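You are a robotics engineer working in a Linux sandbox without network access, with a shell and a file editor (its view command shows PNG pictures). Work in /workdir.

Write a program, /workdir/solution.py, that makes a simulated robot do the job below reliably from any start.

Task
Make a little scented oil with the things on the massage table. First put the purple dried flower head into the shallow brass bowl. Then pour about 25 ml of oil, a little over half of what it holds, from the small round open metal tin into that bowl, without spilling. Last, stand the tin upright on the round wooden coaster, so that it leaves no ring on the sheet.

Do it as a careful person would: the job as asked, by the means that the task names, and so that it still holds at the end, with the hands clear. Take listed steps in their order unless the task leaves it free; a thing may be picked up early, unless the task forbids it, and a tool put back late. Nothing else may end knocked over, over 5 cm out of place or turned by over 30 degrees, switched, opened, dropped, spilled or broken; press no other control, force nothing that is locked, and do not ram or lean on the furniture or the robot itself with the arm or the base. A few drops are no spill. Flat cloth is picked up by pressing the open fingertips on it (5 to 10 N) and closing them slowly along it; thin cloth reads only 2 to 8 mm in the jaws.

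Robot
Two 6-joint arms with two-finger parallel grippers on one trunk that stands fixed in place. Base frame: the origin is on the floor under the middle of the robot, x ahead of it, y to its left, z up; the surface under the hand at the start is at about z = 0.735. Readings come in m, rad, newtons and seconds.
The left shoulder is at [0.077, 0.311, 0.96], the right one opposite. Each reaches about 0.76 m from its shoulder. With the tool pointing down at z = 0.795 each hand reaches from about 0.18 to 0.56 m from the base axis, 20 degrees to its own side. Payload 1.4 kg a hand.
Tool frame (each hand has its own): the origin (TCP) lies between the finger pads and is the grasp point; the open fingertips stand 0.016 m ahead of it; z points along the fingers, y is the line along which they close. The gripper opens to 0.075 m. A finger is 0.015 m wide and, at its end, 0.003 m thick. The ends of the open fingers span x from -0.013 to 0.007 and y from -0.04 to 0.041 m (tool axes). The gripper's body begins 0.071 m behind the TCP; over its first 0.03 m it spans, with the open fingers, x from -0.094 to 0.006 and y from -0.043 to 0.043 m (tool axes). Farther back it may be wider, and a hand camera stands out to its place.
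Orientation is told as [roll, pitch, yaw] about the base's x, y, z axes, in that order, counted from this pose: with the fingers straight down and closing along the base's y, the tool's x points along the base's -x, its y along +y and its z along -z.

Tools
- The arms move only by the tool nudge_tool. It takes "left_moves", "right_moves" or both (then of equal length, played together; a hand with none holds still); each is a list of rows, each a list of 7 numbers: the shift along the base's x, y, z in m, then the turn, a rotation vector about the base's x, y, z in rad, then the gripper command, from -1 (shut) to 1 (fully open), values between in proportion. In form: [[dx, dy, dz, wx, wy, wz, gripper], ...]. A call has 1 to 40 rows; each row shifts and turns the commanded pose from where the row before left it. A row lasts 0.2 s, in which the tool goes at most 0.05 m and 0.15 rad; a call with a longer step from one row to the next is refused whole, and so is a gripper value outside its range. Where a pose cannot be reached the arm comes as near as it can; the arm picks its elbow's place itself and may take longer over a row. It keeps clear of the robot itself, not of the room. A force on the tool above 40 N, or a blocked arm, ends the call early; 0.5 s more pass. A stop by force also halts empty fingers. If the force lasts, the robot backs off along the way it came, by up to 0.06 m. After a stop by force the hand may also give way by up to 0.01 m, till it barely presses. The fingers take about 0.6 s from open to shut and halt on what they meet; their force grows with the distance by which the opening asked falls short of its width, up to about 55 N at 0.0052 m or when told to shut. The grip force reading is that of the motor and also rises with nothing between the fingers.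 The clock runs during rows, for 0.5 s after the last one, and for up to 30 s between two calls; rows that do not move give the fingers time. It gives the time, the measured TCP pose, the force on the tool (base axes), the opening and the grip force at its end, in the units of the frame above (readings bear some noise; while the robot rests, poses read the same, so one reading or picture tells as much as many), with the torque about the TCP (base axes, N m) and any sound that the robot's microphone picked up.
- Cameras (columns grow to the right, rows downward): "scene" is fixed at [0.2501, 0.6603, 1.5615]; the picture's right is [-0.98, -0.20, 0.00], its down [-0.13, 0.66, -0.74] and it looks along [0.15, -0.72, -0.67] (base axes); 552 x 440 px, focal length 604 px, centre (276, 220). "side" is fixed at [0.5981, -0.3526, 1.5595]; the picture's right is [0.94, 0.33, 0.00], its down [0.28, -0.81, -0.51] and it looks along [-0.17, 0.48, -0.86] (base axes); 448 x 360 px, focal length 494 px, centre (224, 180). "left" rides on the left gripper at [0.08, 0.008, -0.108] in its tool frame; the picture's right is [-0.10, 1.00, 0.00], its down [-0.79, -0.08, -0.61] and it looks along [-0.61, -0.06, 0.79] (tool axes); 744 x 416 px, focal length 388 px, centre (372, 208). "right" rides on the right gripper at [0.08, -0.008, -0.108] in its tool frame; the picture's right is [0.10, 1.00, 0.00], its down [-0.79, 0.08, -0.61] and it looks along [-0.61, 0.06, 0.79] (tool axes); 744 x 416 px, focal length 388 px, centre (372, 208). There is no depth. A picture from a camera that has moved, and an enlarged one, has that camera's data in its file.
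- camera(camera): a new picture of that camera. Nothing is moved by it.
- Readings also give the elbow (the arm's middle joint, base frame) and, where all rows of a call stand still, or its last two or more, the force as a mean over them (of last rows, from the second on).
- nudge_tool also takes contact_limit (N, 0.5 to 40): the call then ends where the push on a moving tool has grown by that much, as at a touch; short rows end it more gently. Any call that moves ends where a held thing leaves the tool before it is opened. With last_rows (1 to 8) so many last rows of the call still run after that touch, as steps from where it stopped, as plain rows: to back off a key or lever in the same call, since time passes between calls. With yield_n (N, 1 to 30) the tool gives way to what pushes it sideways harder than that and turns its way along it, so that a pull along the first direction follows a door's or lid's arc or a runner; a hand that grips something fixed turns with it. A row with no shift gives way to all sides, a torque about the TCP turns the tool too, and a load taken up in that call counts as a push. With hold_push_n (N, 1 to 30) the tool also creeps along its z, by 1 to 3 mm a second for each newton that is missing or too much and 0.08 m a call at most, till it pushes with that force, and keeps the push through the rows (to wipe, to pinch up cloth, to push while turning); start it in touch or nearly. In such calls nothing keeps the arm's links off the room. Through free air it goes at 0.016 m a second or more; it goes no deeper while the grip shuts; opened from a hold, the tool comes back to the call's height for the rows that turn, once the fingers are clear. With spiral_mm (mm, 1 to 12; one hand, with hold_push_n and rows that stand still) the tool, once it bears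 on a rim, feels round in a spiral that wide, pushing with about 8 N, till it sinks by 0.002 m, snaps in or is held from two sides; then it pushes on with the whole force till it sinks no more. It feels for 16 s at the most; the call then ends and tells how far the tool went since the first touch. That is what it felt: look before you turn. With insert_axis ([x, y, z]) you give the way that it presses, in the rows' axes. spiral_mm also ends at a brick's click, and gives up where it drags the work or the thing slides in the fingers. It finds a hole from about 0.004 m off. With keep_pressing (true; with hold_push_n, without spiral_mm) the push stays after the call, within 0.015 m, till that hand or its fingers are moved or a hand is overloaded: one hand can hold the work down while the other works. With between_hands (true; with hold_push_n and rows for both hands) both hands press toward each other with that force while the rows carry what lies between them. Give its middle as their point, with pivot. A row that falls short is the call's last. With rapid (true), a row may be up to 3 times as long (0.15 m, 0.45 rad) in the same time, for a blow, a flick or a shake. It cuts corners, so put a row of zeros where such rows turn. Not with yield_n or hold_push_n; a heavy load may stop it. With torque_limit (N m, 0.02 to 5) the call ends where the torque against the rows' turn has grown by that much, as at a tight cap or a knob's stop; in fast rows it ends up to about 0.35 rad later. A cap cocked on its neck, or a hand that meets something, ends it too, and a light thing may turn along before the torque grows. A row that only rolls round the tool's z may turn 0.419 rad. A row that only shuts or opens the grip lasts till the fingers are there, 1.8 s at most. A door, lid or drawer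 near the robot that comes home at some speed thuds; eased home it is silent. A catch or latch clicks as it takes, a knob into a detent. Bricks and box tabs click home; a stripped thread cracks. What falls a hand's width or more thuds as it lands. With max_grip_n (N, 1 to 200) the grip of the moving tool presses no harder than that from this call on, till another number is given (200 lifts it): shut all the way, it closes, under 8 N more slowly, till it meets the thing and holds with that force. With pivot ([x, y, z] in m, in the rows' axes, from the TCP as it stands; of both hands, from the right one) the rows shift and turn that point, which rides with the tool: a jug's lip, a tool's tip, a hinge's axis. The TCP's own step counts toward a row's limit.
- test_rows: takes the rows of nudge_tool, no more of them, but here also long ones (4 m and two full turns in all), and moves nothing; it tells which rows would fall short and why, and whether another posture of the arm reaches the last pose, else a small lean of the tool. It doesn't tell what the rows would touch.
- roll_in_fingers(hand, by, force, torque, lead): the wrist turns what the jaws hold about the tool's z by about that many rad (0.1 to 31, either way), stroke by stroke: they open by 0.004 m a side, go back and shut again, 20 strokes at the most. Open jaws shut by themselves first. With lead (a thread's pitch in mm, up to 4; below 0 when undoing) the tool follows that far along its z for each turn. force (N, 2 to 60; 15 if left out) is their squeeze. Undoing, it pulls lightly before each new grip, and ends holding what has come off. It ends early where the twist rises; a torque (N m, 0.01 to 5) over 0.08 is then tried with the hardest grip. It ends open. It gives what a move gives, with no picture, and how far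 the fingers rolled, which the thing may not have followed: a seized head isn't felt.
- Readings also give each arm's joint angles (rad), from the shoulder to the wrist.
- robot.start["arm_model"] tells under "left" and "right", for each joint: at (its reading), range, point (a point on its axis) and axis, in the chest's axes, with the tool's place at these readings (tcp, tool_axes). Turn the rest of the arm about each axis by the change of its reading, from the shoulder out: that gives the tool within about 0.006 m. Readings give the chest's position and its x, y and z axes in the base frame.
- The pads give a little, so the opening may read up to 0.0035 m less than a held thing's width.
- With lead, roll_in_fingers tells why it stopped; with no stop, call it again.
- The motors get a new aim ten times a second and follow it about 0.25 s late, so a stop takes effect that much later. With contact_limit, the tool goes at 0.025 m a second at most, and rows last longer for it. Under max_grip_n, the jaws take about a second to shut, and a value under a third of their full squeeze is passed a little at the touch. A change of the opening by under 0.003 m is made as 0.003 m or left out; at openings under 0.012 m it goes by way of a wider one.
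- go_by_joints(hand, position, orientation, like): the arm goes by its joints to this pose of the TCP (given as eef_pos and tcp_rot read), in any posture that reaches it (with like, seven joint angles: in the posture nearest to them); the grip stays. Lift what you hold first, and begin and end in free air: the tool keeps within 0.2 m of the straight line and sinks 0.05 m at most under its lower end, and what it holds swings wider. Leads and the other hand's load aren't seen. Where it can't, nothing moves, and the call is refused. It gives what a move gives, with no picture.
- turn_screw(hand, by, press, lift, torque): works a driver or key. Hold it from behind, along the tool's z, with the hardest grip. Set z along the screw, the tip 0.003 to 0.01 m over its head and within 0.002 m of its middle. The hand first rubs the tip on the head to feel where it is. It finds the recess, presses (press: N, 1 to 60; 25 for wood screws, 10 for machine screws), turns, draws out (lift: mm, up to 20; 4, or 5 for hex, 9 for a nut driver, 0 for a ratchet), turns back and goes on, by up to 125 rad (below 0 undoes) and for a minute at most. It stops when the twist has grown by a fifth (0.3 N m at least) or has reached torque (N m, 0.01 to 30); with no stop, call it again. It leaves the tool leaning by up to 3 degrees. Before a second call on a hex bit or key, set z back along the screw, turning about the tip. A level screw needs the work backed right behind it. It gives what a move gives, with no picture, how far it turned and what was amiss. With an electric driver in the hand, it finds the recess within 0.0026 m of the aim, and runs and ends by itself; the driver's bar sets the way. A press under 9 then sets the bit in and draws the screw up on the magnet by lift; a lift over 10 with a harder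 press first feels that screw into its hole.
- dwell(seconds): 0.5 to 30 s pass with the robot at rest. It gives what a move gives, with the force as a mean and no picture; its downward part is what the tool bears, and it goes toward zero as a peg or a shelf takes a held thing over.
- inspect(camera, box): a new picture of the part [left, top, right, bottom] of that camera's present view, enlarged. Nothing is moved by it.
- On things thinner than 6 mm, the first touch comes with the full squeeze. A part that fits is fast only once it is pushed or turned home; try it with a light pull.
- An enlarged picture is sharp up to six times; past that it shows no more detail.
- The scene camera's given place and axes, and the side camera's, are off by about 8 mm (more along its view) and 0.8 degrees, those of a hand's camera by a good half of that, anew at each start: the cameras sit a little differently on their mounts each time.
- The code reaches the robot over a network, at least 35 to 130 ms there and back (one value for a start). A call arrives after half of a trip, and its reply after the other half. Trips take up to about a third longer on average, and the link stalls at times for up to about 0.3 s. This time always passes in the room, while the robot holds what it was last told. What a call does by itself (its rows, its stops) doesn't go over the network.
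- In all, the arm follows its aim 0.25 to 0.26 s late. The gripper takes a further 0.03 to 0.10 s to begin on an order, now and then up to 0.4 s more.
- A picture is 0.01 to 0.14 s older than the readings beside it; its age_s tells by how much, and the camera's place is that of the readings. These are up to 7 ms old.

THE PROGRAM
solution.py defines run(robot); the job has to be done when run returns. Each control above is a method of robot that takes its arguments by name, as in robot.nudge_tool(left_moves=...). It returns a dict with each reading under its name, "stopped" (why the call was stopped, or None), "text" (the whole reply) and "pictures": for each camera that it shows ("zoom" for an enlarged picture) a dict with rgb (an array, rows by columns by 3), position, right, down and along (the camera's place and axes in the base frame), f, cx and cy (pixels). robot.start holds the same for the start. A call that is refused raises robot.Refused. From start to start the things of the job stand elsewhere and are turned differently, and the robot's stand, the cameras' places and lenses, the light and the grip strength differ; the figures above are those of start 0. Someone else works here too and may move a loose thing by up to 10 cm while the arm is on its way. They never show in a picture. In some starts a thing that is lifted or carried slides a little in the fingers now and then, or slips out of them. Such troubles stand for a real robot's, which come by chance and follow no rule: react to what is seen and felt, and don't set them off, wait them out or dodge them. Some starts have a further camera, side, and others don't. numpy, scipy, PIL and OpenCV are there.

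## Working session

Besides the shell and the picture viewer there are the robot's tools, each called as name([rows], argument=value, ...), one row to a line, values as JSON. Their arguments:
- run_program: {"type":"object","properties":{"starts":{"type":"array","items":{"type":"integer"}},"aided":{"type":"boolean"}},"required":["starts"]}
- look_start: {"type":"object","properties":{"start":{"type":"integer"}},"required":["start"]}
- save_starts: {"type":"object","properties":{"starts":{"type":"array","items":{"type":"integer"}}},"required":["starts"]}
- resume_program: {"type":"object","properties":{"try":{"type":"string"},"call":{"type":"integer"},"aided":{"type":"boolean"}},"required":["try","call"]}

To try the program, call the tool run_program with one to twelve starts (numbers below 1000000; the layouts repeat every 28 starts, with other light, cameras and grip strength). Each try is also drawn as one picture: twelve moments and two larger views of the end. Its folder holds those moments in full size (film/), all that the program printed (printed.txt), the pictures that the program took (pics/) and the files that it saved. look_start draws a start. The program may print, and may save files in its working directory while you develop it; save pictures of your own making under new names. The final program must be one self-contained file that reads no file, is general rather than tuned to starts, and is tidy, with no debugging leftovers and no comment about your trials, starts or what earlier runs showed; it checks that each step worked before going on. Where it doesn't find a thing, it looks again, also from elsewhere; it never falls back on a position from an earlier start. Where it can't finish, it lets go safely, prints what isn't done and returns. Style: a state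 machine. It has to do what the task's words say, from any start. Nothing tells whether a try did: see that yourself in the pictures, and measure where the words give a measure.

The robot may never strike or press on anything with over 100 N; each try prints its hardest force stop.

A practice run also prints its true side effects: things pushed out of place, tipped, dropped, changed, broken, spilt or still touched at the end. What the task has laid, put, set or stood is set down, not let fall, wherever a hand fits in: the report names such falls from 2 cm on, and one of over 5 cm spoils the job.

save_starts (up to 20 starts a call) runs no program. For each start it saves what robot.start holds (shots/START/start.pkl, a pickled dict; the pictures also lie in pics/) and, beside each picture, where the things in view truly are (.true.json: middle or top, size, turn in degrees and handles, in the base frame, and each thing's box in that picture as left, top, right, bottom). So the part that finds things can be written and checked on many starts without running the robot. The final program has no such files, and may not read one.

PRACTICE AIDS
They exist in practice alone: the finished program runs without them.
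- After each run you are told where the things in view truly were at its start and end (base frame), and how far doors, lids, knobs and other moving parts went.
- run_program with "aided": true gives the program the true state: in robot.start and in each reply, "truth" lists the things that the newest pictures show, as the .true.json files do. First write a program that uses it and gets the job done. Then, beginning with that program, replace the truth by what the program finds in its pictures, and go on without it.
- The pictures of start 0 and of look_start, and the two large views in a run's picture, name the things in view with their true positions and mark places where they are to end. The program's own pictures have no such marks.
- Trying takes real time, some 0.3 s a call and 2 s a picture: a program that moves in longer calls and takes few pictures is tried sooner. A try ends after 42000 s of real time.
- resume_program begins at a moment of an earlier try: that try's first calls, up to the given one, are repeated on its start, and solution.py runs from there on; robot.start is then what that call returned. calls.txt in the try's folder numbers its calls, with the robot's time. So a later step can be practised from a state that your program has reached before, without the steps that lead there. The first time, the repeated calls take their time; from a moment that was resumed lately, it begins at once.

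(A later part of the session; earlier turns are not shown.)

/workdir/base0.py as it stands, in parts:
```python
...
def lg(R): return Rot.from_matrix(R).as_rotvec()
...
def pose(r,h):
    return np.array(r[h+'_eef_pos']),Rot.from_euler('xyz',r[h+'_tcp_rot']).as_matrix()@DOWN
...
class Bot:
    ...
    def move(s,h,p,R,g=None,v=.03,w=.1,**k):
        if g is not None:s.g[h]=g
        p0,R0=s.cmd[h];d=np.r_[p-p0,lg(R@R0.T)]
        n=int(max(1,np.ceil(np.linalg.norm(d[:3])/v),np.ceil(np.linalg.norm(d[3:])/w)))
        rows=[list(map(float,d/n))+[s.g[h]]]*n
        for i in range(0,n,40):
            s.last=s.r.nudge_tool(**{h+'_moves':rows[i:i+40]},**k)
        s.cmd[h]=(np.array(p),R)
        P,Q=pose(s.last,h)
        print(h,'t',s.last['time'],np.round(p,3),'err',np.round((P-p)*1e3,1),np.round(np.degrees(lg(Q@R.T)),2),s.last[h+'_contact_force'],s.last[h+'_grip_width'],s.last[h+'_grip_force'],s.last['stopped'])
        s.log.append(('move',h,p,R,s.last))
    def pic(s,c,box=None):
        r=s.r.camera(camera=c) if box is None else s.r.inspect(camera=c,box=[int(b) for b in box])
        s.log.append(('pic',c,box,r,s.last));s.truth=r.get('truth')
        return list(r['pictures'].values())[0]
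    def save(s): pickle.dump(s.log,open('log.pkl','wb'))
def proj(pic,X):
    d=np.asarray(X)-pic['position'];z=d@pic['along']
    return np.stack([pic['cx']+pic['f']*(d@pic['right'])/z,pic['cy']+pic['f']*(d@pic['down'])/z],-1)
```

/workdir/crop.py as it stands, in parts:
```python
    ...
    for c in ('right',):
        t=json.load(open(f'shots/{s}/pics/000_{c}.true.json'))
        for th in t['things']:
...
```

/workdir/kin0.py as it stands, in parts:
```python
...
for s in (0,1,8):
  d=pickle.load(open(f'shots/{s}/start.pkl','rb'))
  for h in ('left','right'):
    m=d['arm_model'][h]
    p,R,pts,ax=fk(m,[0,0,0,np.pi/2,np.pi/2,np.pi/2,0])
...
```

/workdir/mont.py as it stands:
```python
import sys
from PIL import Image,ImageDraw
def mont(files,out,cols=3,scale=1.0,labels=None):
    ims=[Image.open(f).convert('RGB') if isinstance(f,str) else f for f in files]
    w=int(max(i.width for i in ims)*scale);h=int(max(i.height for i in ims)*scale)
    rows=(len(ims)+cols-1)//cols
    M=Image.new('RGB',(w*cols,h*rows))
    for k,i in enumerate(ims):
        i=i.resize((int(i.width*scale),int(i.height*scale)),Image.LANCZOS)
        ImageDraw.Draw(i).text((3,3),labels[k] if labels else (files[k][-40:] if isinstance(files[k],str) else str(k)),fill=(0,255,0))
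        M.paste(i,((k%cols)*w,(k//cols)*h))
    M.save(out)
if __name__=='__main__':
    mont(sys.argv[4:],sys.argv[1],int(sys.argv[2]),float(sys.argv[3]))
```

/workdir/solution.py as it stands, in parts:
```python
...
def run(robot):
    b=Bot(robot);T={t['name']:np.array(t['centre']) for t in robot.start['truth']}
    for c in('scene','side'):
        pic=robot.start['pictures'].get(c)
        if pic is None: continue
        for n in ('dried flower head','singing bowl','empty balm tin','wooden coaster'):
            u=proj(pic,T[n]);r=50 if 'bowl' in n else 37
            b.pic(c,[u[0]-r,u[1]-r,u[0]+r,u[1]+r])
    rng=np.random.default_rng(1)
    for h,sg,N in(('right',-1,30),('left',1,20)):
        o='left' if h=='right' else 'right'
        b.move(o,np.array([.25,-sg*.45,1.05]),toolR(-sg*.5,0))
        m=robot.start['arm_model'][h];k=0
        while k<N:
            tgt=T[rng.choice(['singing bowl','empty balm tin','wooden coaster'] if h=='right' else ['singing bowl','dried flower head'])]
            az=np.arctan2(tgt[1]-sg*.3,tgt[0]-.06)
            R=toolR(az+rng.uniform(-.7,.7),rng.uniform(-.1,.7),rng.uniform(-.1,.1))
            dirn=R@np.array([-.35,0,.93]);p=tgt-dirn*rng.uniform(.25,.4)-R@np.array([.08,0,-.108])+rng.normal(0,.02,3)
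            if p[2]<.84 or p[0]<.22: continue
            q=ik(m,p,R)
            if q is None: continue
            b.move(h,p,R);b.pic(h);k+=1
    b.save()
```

View /workdir/m1.png

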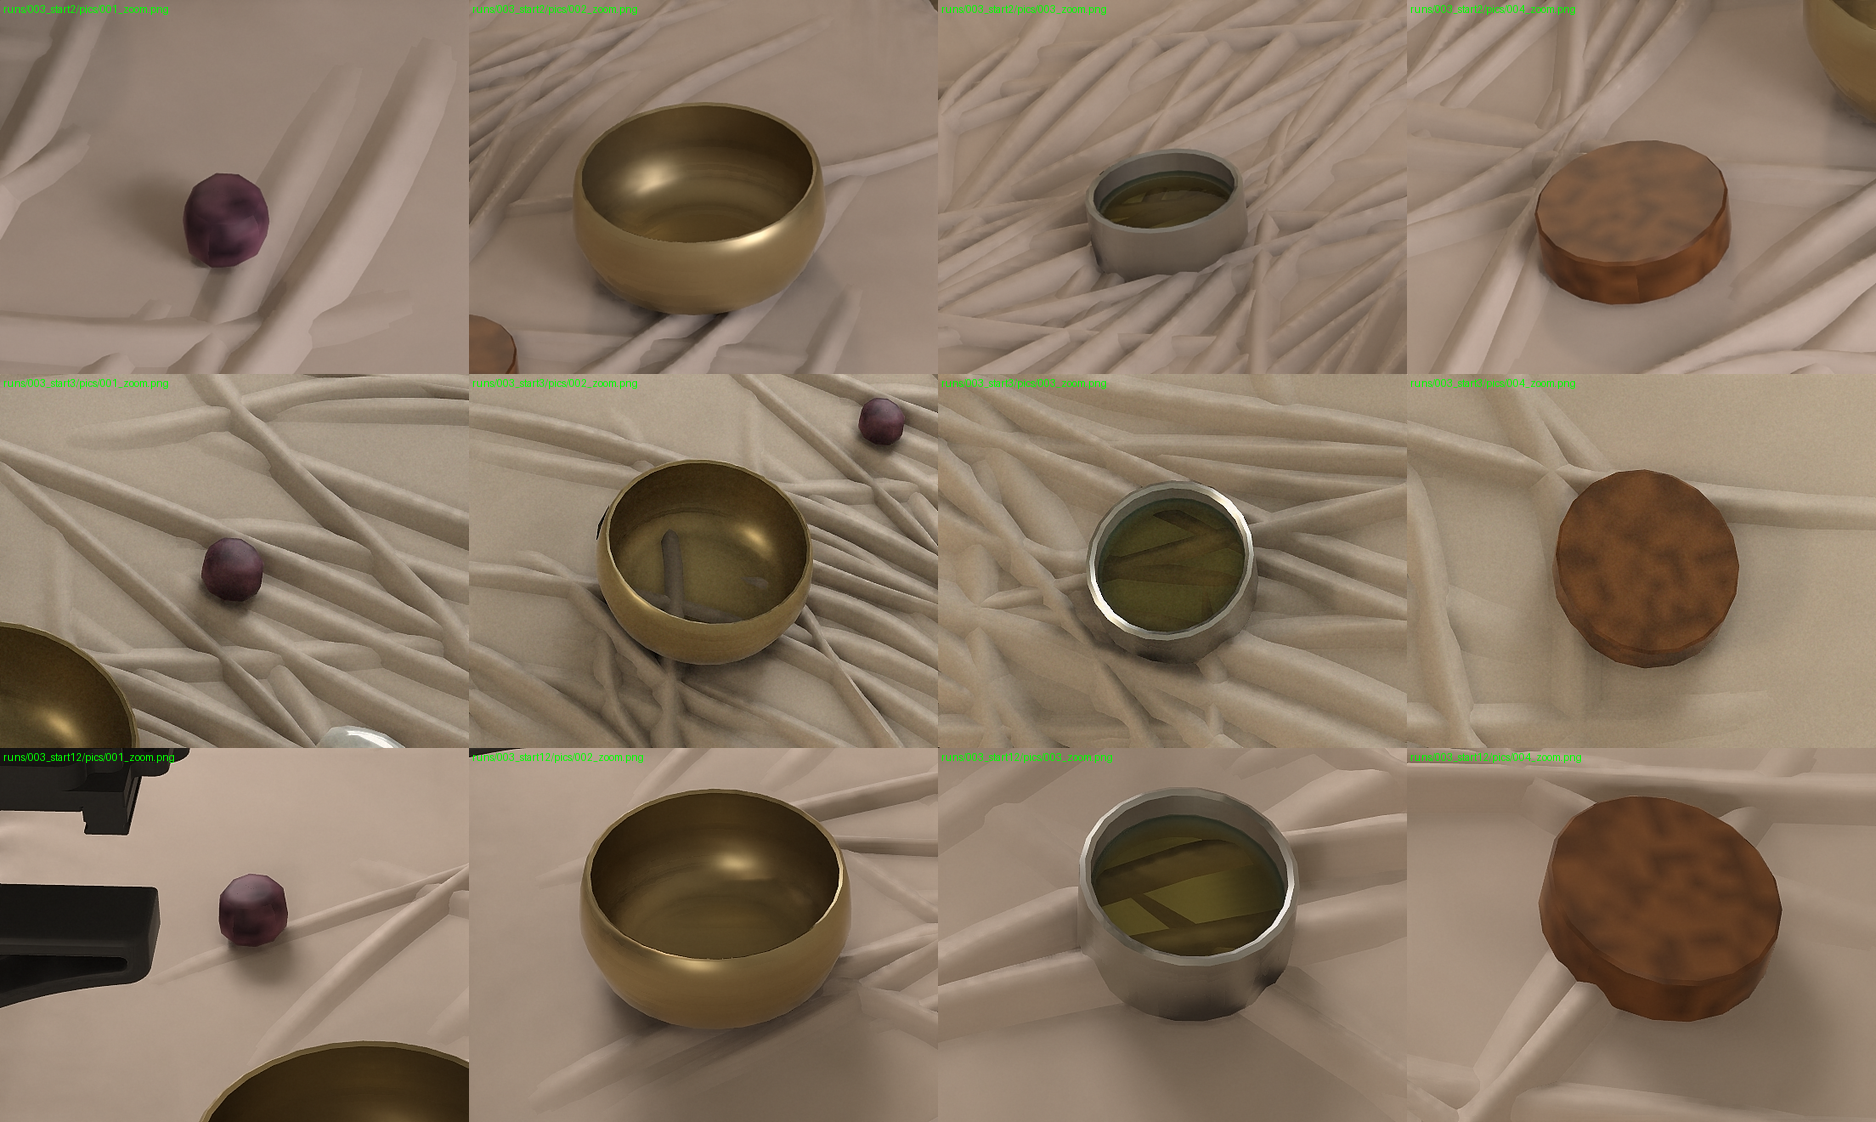

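```bash
cd /workdir && cat > sfm.py <<'E'
import sys,pickle,numpy as np,cv2
from base0 import *
from scipy.optimize import least_squares
from scipy.sparse import lil_matrix,coo_matrix
import scipy.sparse.linalg as spl, scipy.sparse as sp
np.set_printoptions(precision=2,suppress=True,linewidth=200)
Z=.737
def cam(p): 
    R=np.array([p['right'],p['down'],p['along']]).T;u,_,v=np.linalg.svd(R);return np.array(p['position']),u@v
def feats(p):
    c,R=cam(p);K=np.array([[p['f'],0,p['cx']-.5],[0,p['f'],p['cy']-.5],[0,0,1]]);s=.0009
    A=np.array([[s,0,.1-c[0]],[0,s,-.75-c[1]],[0,0,Z-c[2]]]);H=K@R.T@A
    rgb=p['rgb'];g=cv2.cvtColor(rgb,cv2.COLOR_RGB2GRAY)
    f=cv2.GaussianBlur(rgb.astype(np.float32),(0,0),1.5)+1;ref=np.median(f[g>np.median(g)],0);n=f/ref
    ok=((n.max(2)/n.min(2)<1.25)&(n.mean(2)>.5)).astype(np.uint8);ok=cv2.morphologyEx(ok,cv2.MORPH_CLOSE,np.ones((5,5)))
    sz=(900,1500);fl=cv2.WARP_INVERSE_MAP|cv2.INTER_LINEAR
    o=cv2.warpPerspective(np.log(g.astype(np.float32)+5),H,sz,flags=fl);m=cv2.warpPerspective(ok,H,sz,flags=cv2.WARP_INVERSE_MAP)
    mf=m.astype(np.float32);o=(o-cv2.GaussianBlur(o*mf,(0,0),14)/(cv2.GaussianBlur(mf,(0,0),14)+1e-4))*mf
    o=np.clip(128+o*500,0,255).astype(np.uint8);m=cv2.erode(m,np.ones((15,15)))
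    sift=cv2.SIFT_create(1500,contrastThreshold=.03,edgeThreshold=8);kp=sift.detect(o,m)
    kp=list({k.pt:k for k in kp if 2.5<k.size<20}.values())
    for k in kp:k.angle=0
    kp,d=sift.compute(o,kp);xy=np.array([k.pt for k in kp]);uv=np.c_[xy,np.ones(len(xy))]@H.T
    return xy*s+[.1,-.75],(uv[:,:2]/uv[:,2:]-K[:2,2])/p['f'],d
def main(run):
    L=pickle.load(open(run+'/log.pkl','rb'))
    V=[(c,p,L[0][1],None) for c,p in L[0][1]['pictures'].items() if c in('left','right')]
    V+=[(e[1],e[3]['pictures'][e[1]],e[4],e[3]['truth']) for e in L if e[0]=='pic' and e[2] is None]
    F=[feats(v[1]) for v in V];par={}
    def find(a):
        while par.setdefault(a,a)!=a:a=par[a]
        return a
    bf=cv2.BFMatcher()
    for i in range(len(V)):
        for j in range(i):
            m=[a for a,b in bf.knnMatch(F[i][2],F[j][2],k=2) if a.distance<.7*b.distance and np.linalg.norm(F[i][0][a.queryIdx]-F[j][0][a.trainIdx])<.1]
            if len(m)<12: continue
            H,inl=cv2.findHomography(F[i][0][[a.queryIdx for a in m]],F[j][0][[a.trainIdx for a in m]],cv2.RANSAC,.002)
            if inl is None or inl.sum()<10: continue
            for a,k in zip(m,inl.ravel()):
                if k: par[find((i,a.queryIdx))]=find((j,a.trainIdx))
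    tr={}
    for a in list(par):tr.setdefault(find(a),[]).append(a)
    tr=[t for t in tr.values() if len(t)>=4 and len({a[0] for a in t})==len(t)]
    X=[np.r_[np.mean([F[i][0][k] for i,k in t],0),Z] for t in tr];W=[[0.01,0.01,1/.003]]*len(X)
    ob=[(i,n,*F[i][1][k],1/.6) for n,t in enumerate(tr) for i,k in t]
    C=np.array([cam(v[1])[0] for v in V]);R=np.array([cam(v[1])[1] for v in V]);C0=C.copy();R0=R.copy()
    for name in('dried flower head','empty balm tin','wooden coaster'):
        th=[t for t in L[0][1]['truth'] if t['name']==name][0];X.append(np.array(th['centre']));W=W+[[1e4]*3]
        for i,v in enumerate(V):
            for t in v[3] or []:
                if t['name']==name and 'box' in t:
                    b=np.array(t['box']);a=np.linspace(0,6.28,40);r=th['size'][0]/2;h=th['size'][2]/2
                    if 'flower' in name: P=np.vstack([np.c_[.0125*np.cos(a)*np.cos(e),.0125*np.sin(a)*np.cos(e),0*a+h*np.sin(e)] for e in np.linspace(-1.5,1.5,9)])
                    else: P=np.vstack([np.c_[r*np.cos(a),r*np.sin(a),0*a+z] for z in(-h+.001,h)])
                    u=proj(v[1],P+th['centre']);sz=u.max(0)-u.min(0);off=(u.max(0)+u.min(0))/2-proj(v[1],th['centre'])
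                    g=v[1]['rgb'][max(b[1]-6,0):b[3]+6,max(b[0]-6,0):b[2]+6].mean(2);bd=np.r_[g[0],g[-1],g[:,0],g[:,-1]]
                    if b.min()>3 and b[2]<741 and b[3]<413 and bd.min()>.5*np.median(bd) and np.abs((b[2:]-b[:2])/sz-1).max()<.2:
                        ob.append((i,len(X)-1,*(((b[:2]+b[2:])/2-off-[372,208])/v[1]['f']),1.))
    ob=np.array(ob);I=ob[:,0].astype(int);N=ob[:,1].astype(int);X=np.array(X);X0=X.copy();W=np.array(W);nv=len(V)
    for it in range(40):
        d=X[N]-C[I];y=np.einsum('nji,nj->ni',R[I],d);u=y[:,:2]/y[:,2:];r=(u-ob[:,2:4])*388*ob[:,4:5]
        k=max(1.5,60*.7**it);w=1/np.sqrt(1+(r**2).sum(1)/k**2)
        Jy=np.zeros((len(I),2,3));Jy[:,0,0]=Jy[:,1,1]=1;Jy[:,:,2]=-u;Jy*=(388*ob[:,4]*w/y[:,2])[:,None,None]
        JX=Jy@R[I].transpose(0,2,1);Jw=np.cross(JX,d[:,None,:]);Jall=np.concatenate([-JX,Jw,JX],2)
        cols=np.c_[I[:,None]*6+np.arange(6),nv*6+N[:,None]*3+np.arange(3)]
        J=coo_matrix((Jall.ravel(),(np.repeat(np.arange(2*len(I)),9),np.repeat(cols[:,None],2,1).ravel())),shape=(2*len(I),nv*6+X.size)).tocsr()
        pw=np.r_[np.ones(nv*6)*1,W.ravel()**2];pr=np.r_[np.c_[C-C0,Rot.from_matrix(R@R0.transpose(0,2,1)).as_rotvec()].ravel(),(X-X0).ravel()]
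        dx=-spl.spsolve((J.T@J+sp.diags(pw+10)).tocsc(),J.T@(r*w[:,None]).ravel()+pw*pr)
        dc=dx[:nv*6].reshape(-1,6);C+=dc[:,:3];R=Rot.from_rotvec(dc[:,3:]).as_matrix()@R;X+=dx[nv*6:].reshape(-1,3)
    print(run,len(tr),len(ob),'med res',np.median(np.linalg.norm(r,axis=1))*.6,'anchor',(ob[:,4]==1).sum(),np.median(np.linalg.norm(r[ob[:,4]==1],axis=1)),'z sd',X[:-3,2].std())
    out=[dict(h=v[0],q=np.array(v[2][v[0]+'_joint angles']),C0=C0[i],R0=R0[i],C=C[i],R=R[i],n=(I==i).sum(),pose=pose(v[2],v[0]),F=v[2][v[0]+'_contact_force'],M=v[2][v[0]+'_moment']) for i,v in enumerate(V)]
    pickle.dump((L[0][1]['arm_model'],out),open(run+'/sfm.pkl','wb'))
if __name__=='__main__':
    for r in sys.argv[1:]: main(r)
E
time python3 sfm.py runs/003_start2 runs/003_start3 runs/003_start12; python3 - <<'E'
from base0 import *
np.set_printoptions(precision=1,suppress=True,linewidth=200)
m,o=pickle.load(open('runs/003_start2/sfm.pkl','rb'))
for v in o[:16]+o[-10:]:
    p,Q=v['pose'];E=v['R']@v['R0'].T
    print(v['h'][0],v['n'],np.round(v['q'],1),'cam',(v['C']-v['C0'])*1e3,'tcp',(v['C']+E@(p-v['C0'])-p)*1e3,'rot',np.degrees(lg(E)),'tool',Q.T@np.degrees(lg(E)))
E
```

```text
runs/003_start2 570 4296 med res 0.5588715971084905 anchor 0 nan z sd 3.86262681769905e-05
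runs/003_start3 643 4357 med res 0.4953342666578527 anchor 0 nan z sd 3.938900929630137e-05
runs/003_start12 692 5285 med res 315.97622353834726 anchor 0 nan z sd 0.0002736346294923122
r 98 [0.4 0.1 0.  1.7 1.4 1.6 0.4] cam [ 332.2   43.  -365. ] tcp [ 333.3   42.2 -364.3] rot [-0.4 -0.6 -0.1] tool [ 0.4 -0.6  0.1]
l 4 [-0.4  0.1  0.   1.6  1.4  1.6 -0.4] cam [ 319.6 -555.6 -362.9] tcp [ 319.9 -554.5 -362.8] rot [ 1.3 -0.2 -1. ] tool [-1.3 -0.3  1. ]
r 147 [0.5 0.6 0.  1.2 1.2 1.7 0.6] cam [ 206.2  -35.8 -288.3] tcp [ 206.8  -35.5 -287.7] rot [ 0.3 -0.4 -0.1] tool [-0.3 -0.3  0.2]
r 65 [-0.5  0.4  0.   1.8  0.6  1.  -0.9] cam [ 187.8  361.7 -184.6] tcp [ 186.1  363.2 -186. ] rot [0.8 1.4 0.5] tool [-1.5  0.7  0.5]
r 71 [ 0.2 -0.1  0.   2.2  0.6  1.4 -0.4] cam [ 275.9  160.3 -232.6] tcp [ 275.   161.2 -233. ] rot [0.7 0.8 0.1] tool [-1.   0.3  0.4]
r 112 [0.5 0.1 0.  1.9 0.8 1.8 0.7] cam [ 287.3  -25.2 -258.7] tcp [ 287.8  -24.1 -258. ] rot [ 1.  -0.4  0. ] tool [-0.9 -0.2  0.4]
r 103 [ 0.3  0.7  0.   1.3  0.7  1.4 -0.2] cam [  99.5   79.7 -214.3] tcp [  98.2   80.4 -215.6] rot [0.4 1.  0.2] tool [-0.8  0.7  0.3]
r 77 [-0.4  0.5  0.   1.7  0.7  1.1 -0.8] cam [ 169.5  346.1 -186.5] tcp [ 167.9  347.4 -188. ] rot [0.7 1.3 0.3] tool [-1.2  0.8  0.4]
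r 91 [ 0.3 -0.   0.   1.8  0.9  1.4 -0.4] cam [ 253.7  140.9 -309.9] tcp [ 253.1  141.3 -310.2] rot [ 0.5  0.6 -0.1] tool [-0.7  0.2  0.4]
r 36 [0.6 0.6 0.  1.7 0.3 2.  0.5] cam [ 178.   -63.3 -146.2] tcp [ 178.   -60.7 -146.6] rot [1.7 0.1 0.7] tool [-1.7  0.2  0.5]
r 178 [-0.2  0.7  0.   1.   1.2  1.5 -0.4] cam [ 128.7  265.7 -282.2] tcp [ 128.1  266.  -282.7] rot [0.1 0.3 0.1] tool [-0.2  0.3 -0.1]
r 44 [ 0.3  0.9  0.   1.   0.8  1.3 -0.6] cam [  46.7   84.1 -186.9] tcp [  45.4   84.1 -188.1] rot [ 0.1  1.2 -0. ] tool [-0.9  0.7  0.4]
r 137 [-0.   0.2  0.   2.   0.4  1.6  0. ] cam [ 224.8  170.3 -214.2] tcp [ 224.7  172.3 -214.3] rot [1.1 0.  0.4] tool [-1.1  0.1  0.2]
r 79 [0.2 0.1 0.  2.  0.6 1.9 0.4] cam [ 237.7   96.6 -249.4] tcp [ 238.4   98.2 -249.2] rot [ 1.3 -0.5  0.3] tool [-1.3 -0.1  0.5]
r 115 [0.  0.6 0.  1.3 0.9 1.7 0.2] cam [ 127.2  144.3 -240.5] tcp [ 127.5  145.6 -240.5] rot [ 0.6 -0.2  0.2] tool [-0.7 -0.  -0. ]
r 42 [0.5 0.9 0.  1.1 0.6 2.  0.5] cam [ 100.5  -83.6 -151.1] tcp [ 100.6  -81.8 -150.7] rot [ 1.4 -0.2  0.4] tool [-1.4 -0.1  0.5]
l 56 [0.8 0.2 0.  2.2 0.3 2.  0.7] cam [ 325.3 -220.8 -166. ] tcp [ 325.6 -222.  -164.5] rot [ 0.2 -0.7 -0.6] tool [ 0.2 -0.7  0.6]
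l 7 [ 0.7  0.5  0.   1.7  0.3  1.4 -0.3] cam [ 169.3 -232.3 -170.3] tcp [ 171.7 -233.1 -164.8] rot [-1.1 -3.3  0. ] tool [-2.  -2.5  1.3]
l 61 [0.7 0.6 0.  1.5 0.6 1.8 0.4] cam [ 210.6 -198.7 -169.7] tcp [ 211.6 -200.4 -166.8] rot [-0.4 -1.3 -0.6] tool [ 0.4 -1.4  0.4]
l 19 [ 0.8  0.9  0.   1.   0.8  1.4 -0.4] cam [ 123.1 -170.8 -200.7] tcp [ 123.3 -172.8 -196.2] rot [-1.6 -2.  -0.8] tool [-0.9 -2.2  1.3]
l 48 [0.9 0.7 0.  1.1 1.  1.8 0.2] cam [ 246.7 -151.1 -246.2] tcp [ 247.6 -153.2 -243.4] rot [-1.1 -1.  -0.4] tool [ 0.3 -1.5  0.1]
l 42 [1.1 0.5 0.  1.7 0.4 2.1 0.7] cam [ 337.2  -90.4 -159.4] tcp [ 337.6  -90.3 -158. ] rot [ 0.4 -0.8 -0. ] tool [-0.4 -0.7  0.4]
l 79 [0.5 1.  0.  0.7 1.4 1.7 0.2] cam [ 153.9 -245.5 -239.3] tcp [ 156.4 -248.7 -236.5] rot [-1.7 -1.4 -0.1] tool [ 1.2 -1.8 -0.1]
l 16 [ 0.7  0.4  0.   1.4  0.9  1.4 -0.6] cam [ 165.  -270.7 -281.9] tcp [ 166.7 -272.2 -277.9] rot [-1.3 -2.4 -0.4] tool [-1.6 -2.   1.1]
l 53 [1.1 0.1 0.  2.1 0.7 2.2 0.9] cam [ 405.2 -187.4 -202. ] tcp [ 405.1 -187.2 -202.5] rot [0.1 0.2 0.1] tool [-0.1  0.2 -0.1]
l 39 [ 0.4  0.6  0.   1.2  1.2  1.4 -0.6] cam [ 143.2 -356.8 -295.1] tcp [ 147.3 -359.4 -290.6] rot [-1.6 -2.8 -0.1] tool [-1.7 -2.7  0.6]
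numpy/_core/fromnumeric.py:3860: RuntimeWarning: Mean of empty slice.
  return _methods._mean(a, axis=axis, dtype=dtype,
numpy/_core/_methods.py:144: RuntimeWarning: invalid value encountered in scalar divide
  ret = ret.dtype.type(ret / rcount)

real	1m53.099s
user	2m6.311s
sys	0m10.548s
```

```bash
cd /workdir && python3 - <<'E'
import pickle
L=pickle.load(open('runs/003_start2/log.pkl','rb'))
print([e[3]['truth'] for e in L if e[0]=='pic' and e[2] is None][3])
E
python3 mont.py m1.png 3 0.8 $(ls runs/003_start2/pics/*_right.png | sed -n 2,13p)
```

```text
[{'name': 'dried flower head', 'centre': [0.48, 0.075, 0.745], 'size': [0.026, 0.024, 0.02], 'yaw': 37.0, 'tilt': 0, 'foot_top_z': [0.735, 0.755]}, {'name': 'singing bowl', 'centre': [0.486, -0.123, 0.761], 'size': [0.12, 0.12, 0.052], 'yaw': 25.0, 'tilt': 0, 'foot_top_z': [0.735, 0.787]}, {'name': 'empty balm tin', 'centre': [0.584, -0.345, 0.748], 'size': [0.06, 0.06, 0.026], 'yaw': -30.0, 'tilt': 0, 'foot_top_z': [0.735, 0.761]}, {'name': 'wooden coaster', 'centre': [0.624, -0.1, 0.744], 'size': [0.062, 0.062, 0.018], 'yaw': -56.0, 'tilt': 0, 'foot_top_z': [0.735, 0.753]}, {'name': 'howlite stone', 'centre': [0.59, 0.069, 0.746], 'size': [0.04, 0.03, 0.022], 'yaw': 0.0, 'tilt': 0, 'foot_top_z': [0.735, 0.757]}, {'name': 'neck pillow', 'centre': [0.36, 0.81, 0.841], 'corners': [[0.398, 0.959, 0.82], [0.297, 0.95, 0.82], [0.322, 0.661, 0.82], [0.423, 0.67, 0.82]], 'top_z': 0.908}]
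```

View /workdir/m1.png

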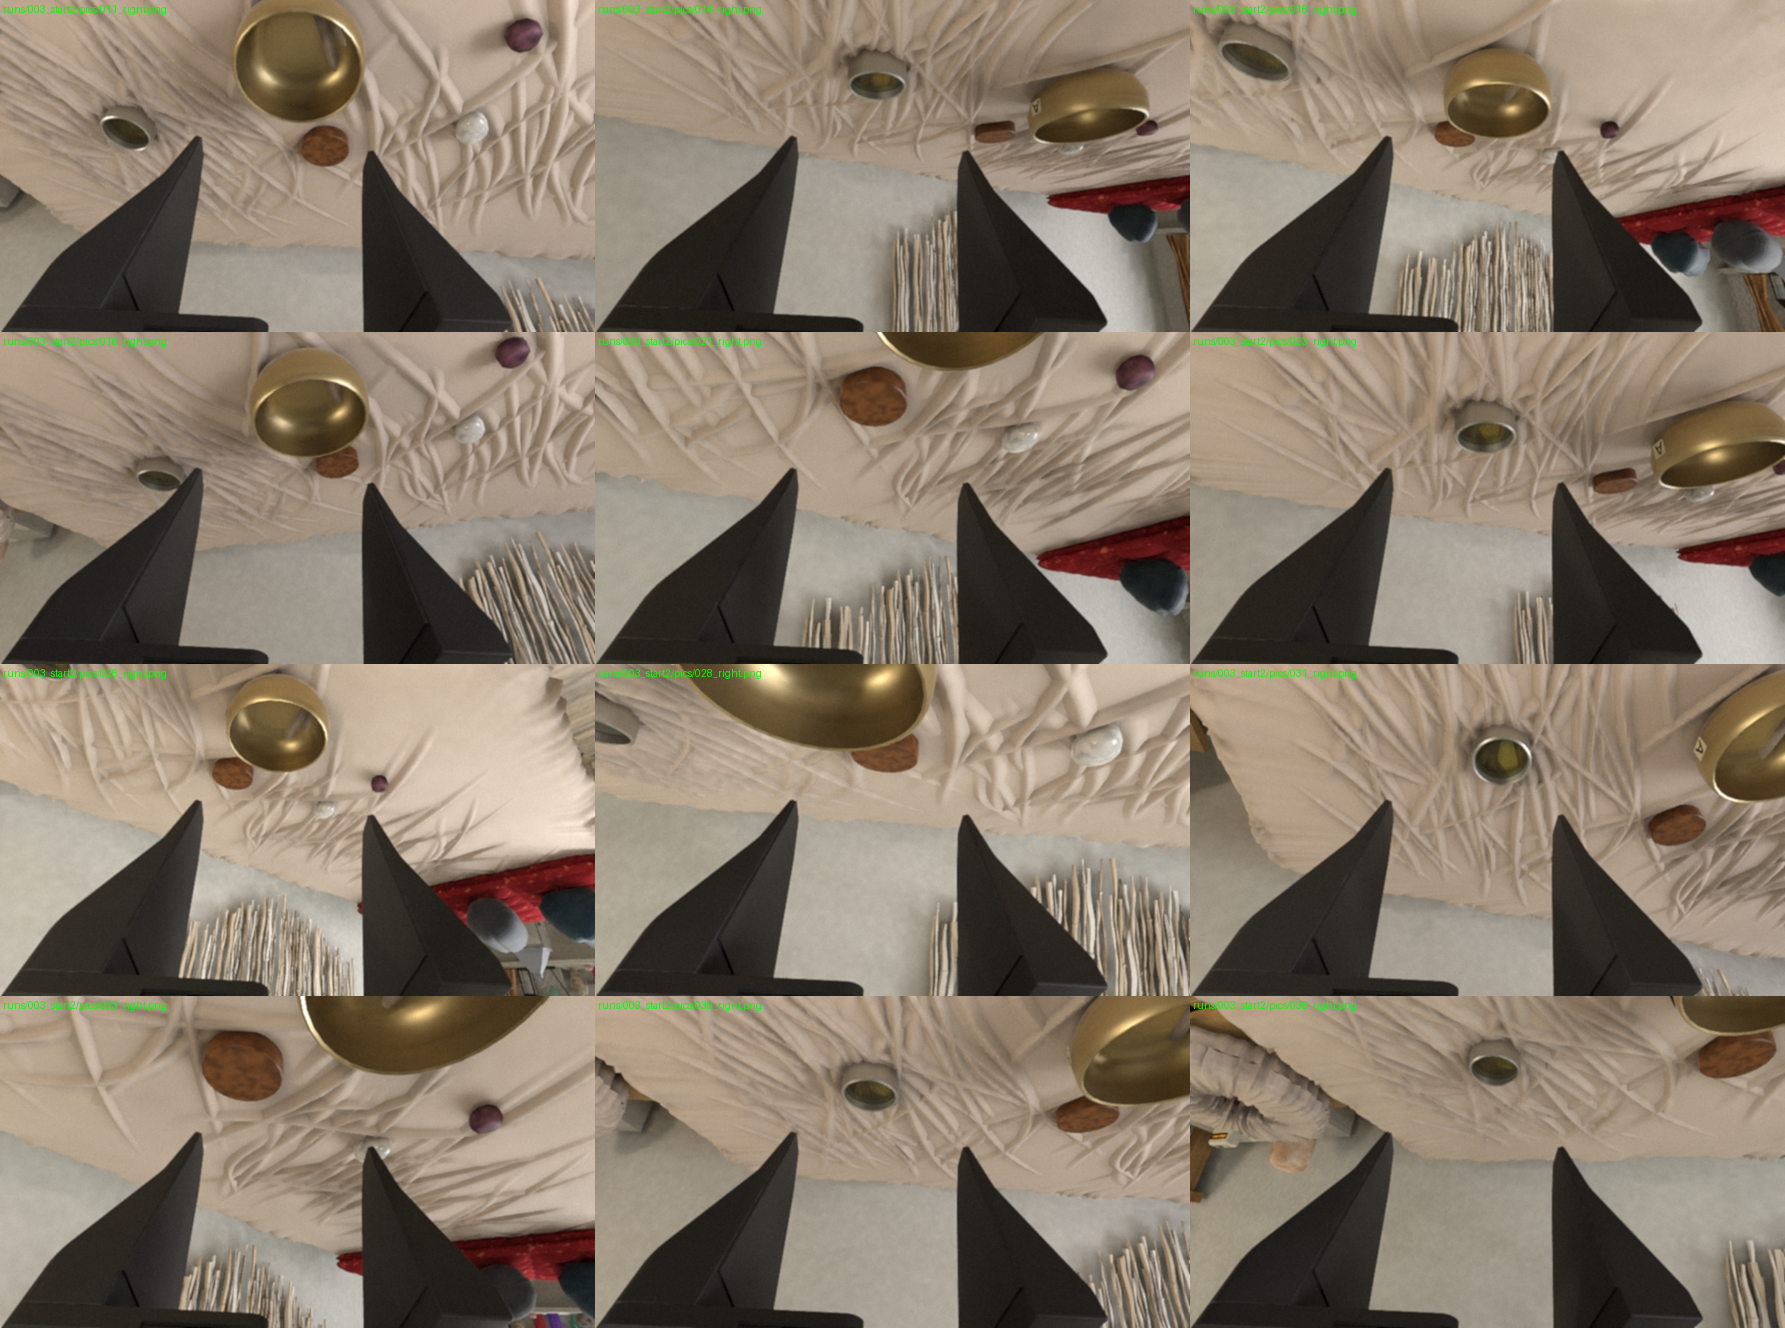

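```bash
cd /workdir && cat > col.py <<'E'
import json,pickle,numpy as np,cv2
from base0 import *
np.set_printoptions(precision=2,suppress=True,linewidth=200)
D={}
for s in range(18):
    d=pickle.load(open(f'shots/{s}/start.pkl','rb'))
    for c,p in d['pictures'].items():
        t=json.load(open(f'shots/{s}/pics/000_{c}.true.json'))
        f=np.log(cv2.GaussianBlur(p['rgb'].astype(np.float32),(0,0),.8)+4)
        g=np.stack(np.meshgrid(np.linspace(.3,.7,40),np.linspace(-.5,.5,100),[.735]),-1).reshape(-1,3)
        u=proj(p,g).astype(int);u=u[(u>=0).all(1)&(u[:,0]<f.shape[1])&(u[:,1]<f.shape[0])]
        v=f[u[:,1],u[:,0]];v=v[v.mean(1)>np.percentile(v.mean(1),90)-.45];ref=np.median(v,0)
        D.setdefault('ref',[]).append(np.array([[ref[0]-ref[1],ref[1]-ref[2],np.exp(ref[1])]]))
        f-=ref;v-=ref;F=np.stack([f[...,0]-f[...,1],f[...,1]-f[...,2],f[...,1]],-1)
        D.setdefault('sheet',[]).append(F[u[:,1],u[:,0]][::5])
        for th in t['things']:
            if 'box' in th and 'size' in th:
                b=th['box'];w=b[2]-b[0];h=b[3]-b[1];e=p['f']*th['size'][0]/np.linalg.norm(p['position']-th['centre'])
                if w<.9*e or h<.6*e: continue
                k=.3 if 'tin' in th['name'] else .2
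                x=F[int(b[1]+k*h):int(b[3]-k*h),int(b[0]+k*w):int(b[2]-k*w)].reshape(-1,3)
                D.setdefault(th['name'],[]).append(x[np.random.randint(len(x),size=200)])
im=np.full((800,1400,3),255,np.uint8)
cs={'sheet':(150,150,150),'dried flower head':(200,0,200),'singing bowl':(230,180,0),'empty balm tin':(0,150,0),'wooden coaster':(200,50,0),'howlite stone':(0,0,255)}
for k,v in D.items():
    v=np.vstack(v);print(k,len(v),np.percentile(v,[1,10,50,90,99],axis=0).T.round(2).tolist())
    if k in cs:
        for a,b,l in v:
            y=int(np.clip(600-b*400,0,799));im[y,int(np.clip(200+a*400,0,699))]=cs[k];im[y,int(np.clip(1250+l*200,700,1399))]=cs[k]
for b in np.arange(-.4,1.5,.2): cv2.putText(im,f'{b:.1f}',(0,int(600-b*400)),0,.4,(0,0,0))
for a in np.arange(-.4,1.2,.2): cv2.putText(im,f'{a:.1f}',(int(200+a*400),790),0,.4,(0,0,0))
for a in np.arange(-2.5,.6,.5): cv2.putText(im,f'{a:.1f}',(int(1250+a*200),790),0,.4,(0,0,0))
cv2.imwrite('m1.png',im[...,::-1])
E
python3 col.py
```

```text
ref 72 [[0.02, 0.03, 0.08, 0.12, 0.14], [0.03, 0.05, 0.08, 0.12, 0.16], [137.73, 145.67, 160.76, 192.57, 208.17]]
sheet 44239 [[-0.09, -0.03, -0.0, 0.03, 0.17], [-0.1, -0.04, -0.0, 0.04, 0.4], [-1.38, -0.91, -0.04, 0.16, 0.28]]
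dried flower head 12600 [[0.09, 0.19, 0.28, 0.33, 0.38], [-0.29, -0.26, -0.22, -0.16, -0.09], [-1.59, -1.3, -0.91, -0.6, -0.36]]
singing bowl 12800 [[-0.06, 0.03, 0.07, 0.11, 0.17], [-0.06, 0.16, 0.33, 0.4, 0.5], [-1.26, -0.93, -0.64, -0.24, 0.31]]
empty balm tin 10800 [[-0.06, -0.02, 0.01, 0.06, 0.09], [-0.05, 0.07, 0.43, 0.55, 0.61], [-1.35, -1.2, -0.95, -0.57, -0.29]]
wooden coaster 11800 [[0.14, 0.22, 0.31, 0.34, 0.38], [0.1, 0.18, 0.34, 0.4, 0.46], [-1.2, -1.0, -0.83, -0.62, -0.44]]
howlite stone 6600 [[-0.09, -0.08, -0.07, -0.04, -0.01], [-0.1, -0.08, -0.06, -0.01, 0.01], [-0.29, -0.1, 0.17, 0.31, 0.41]]
```

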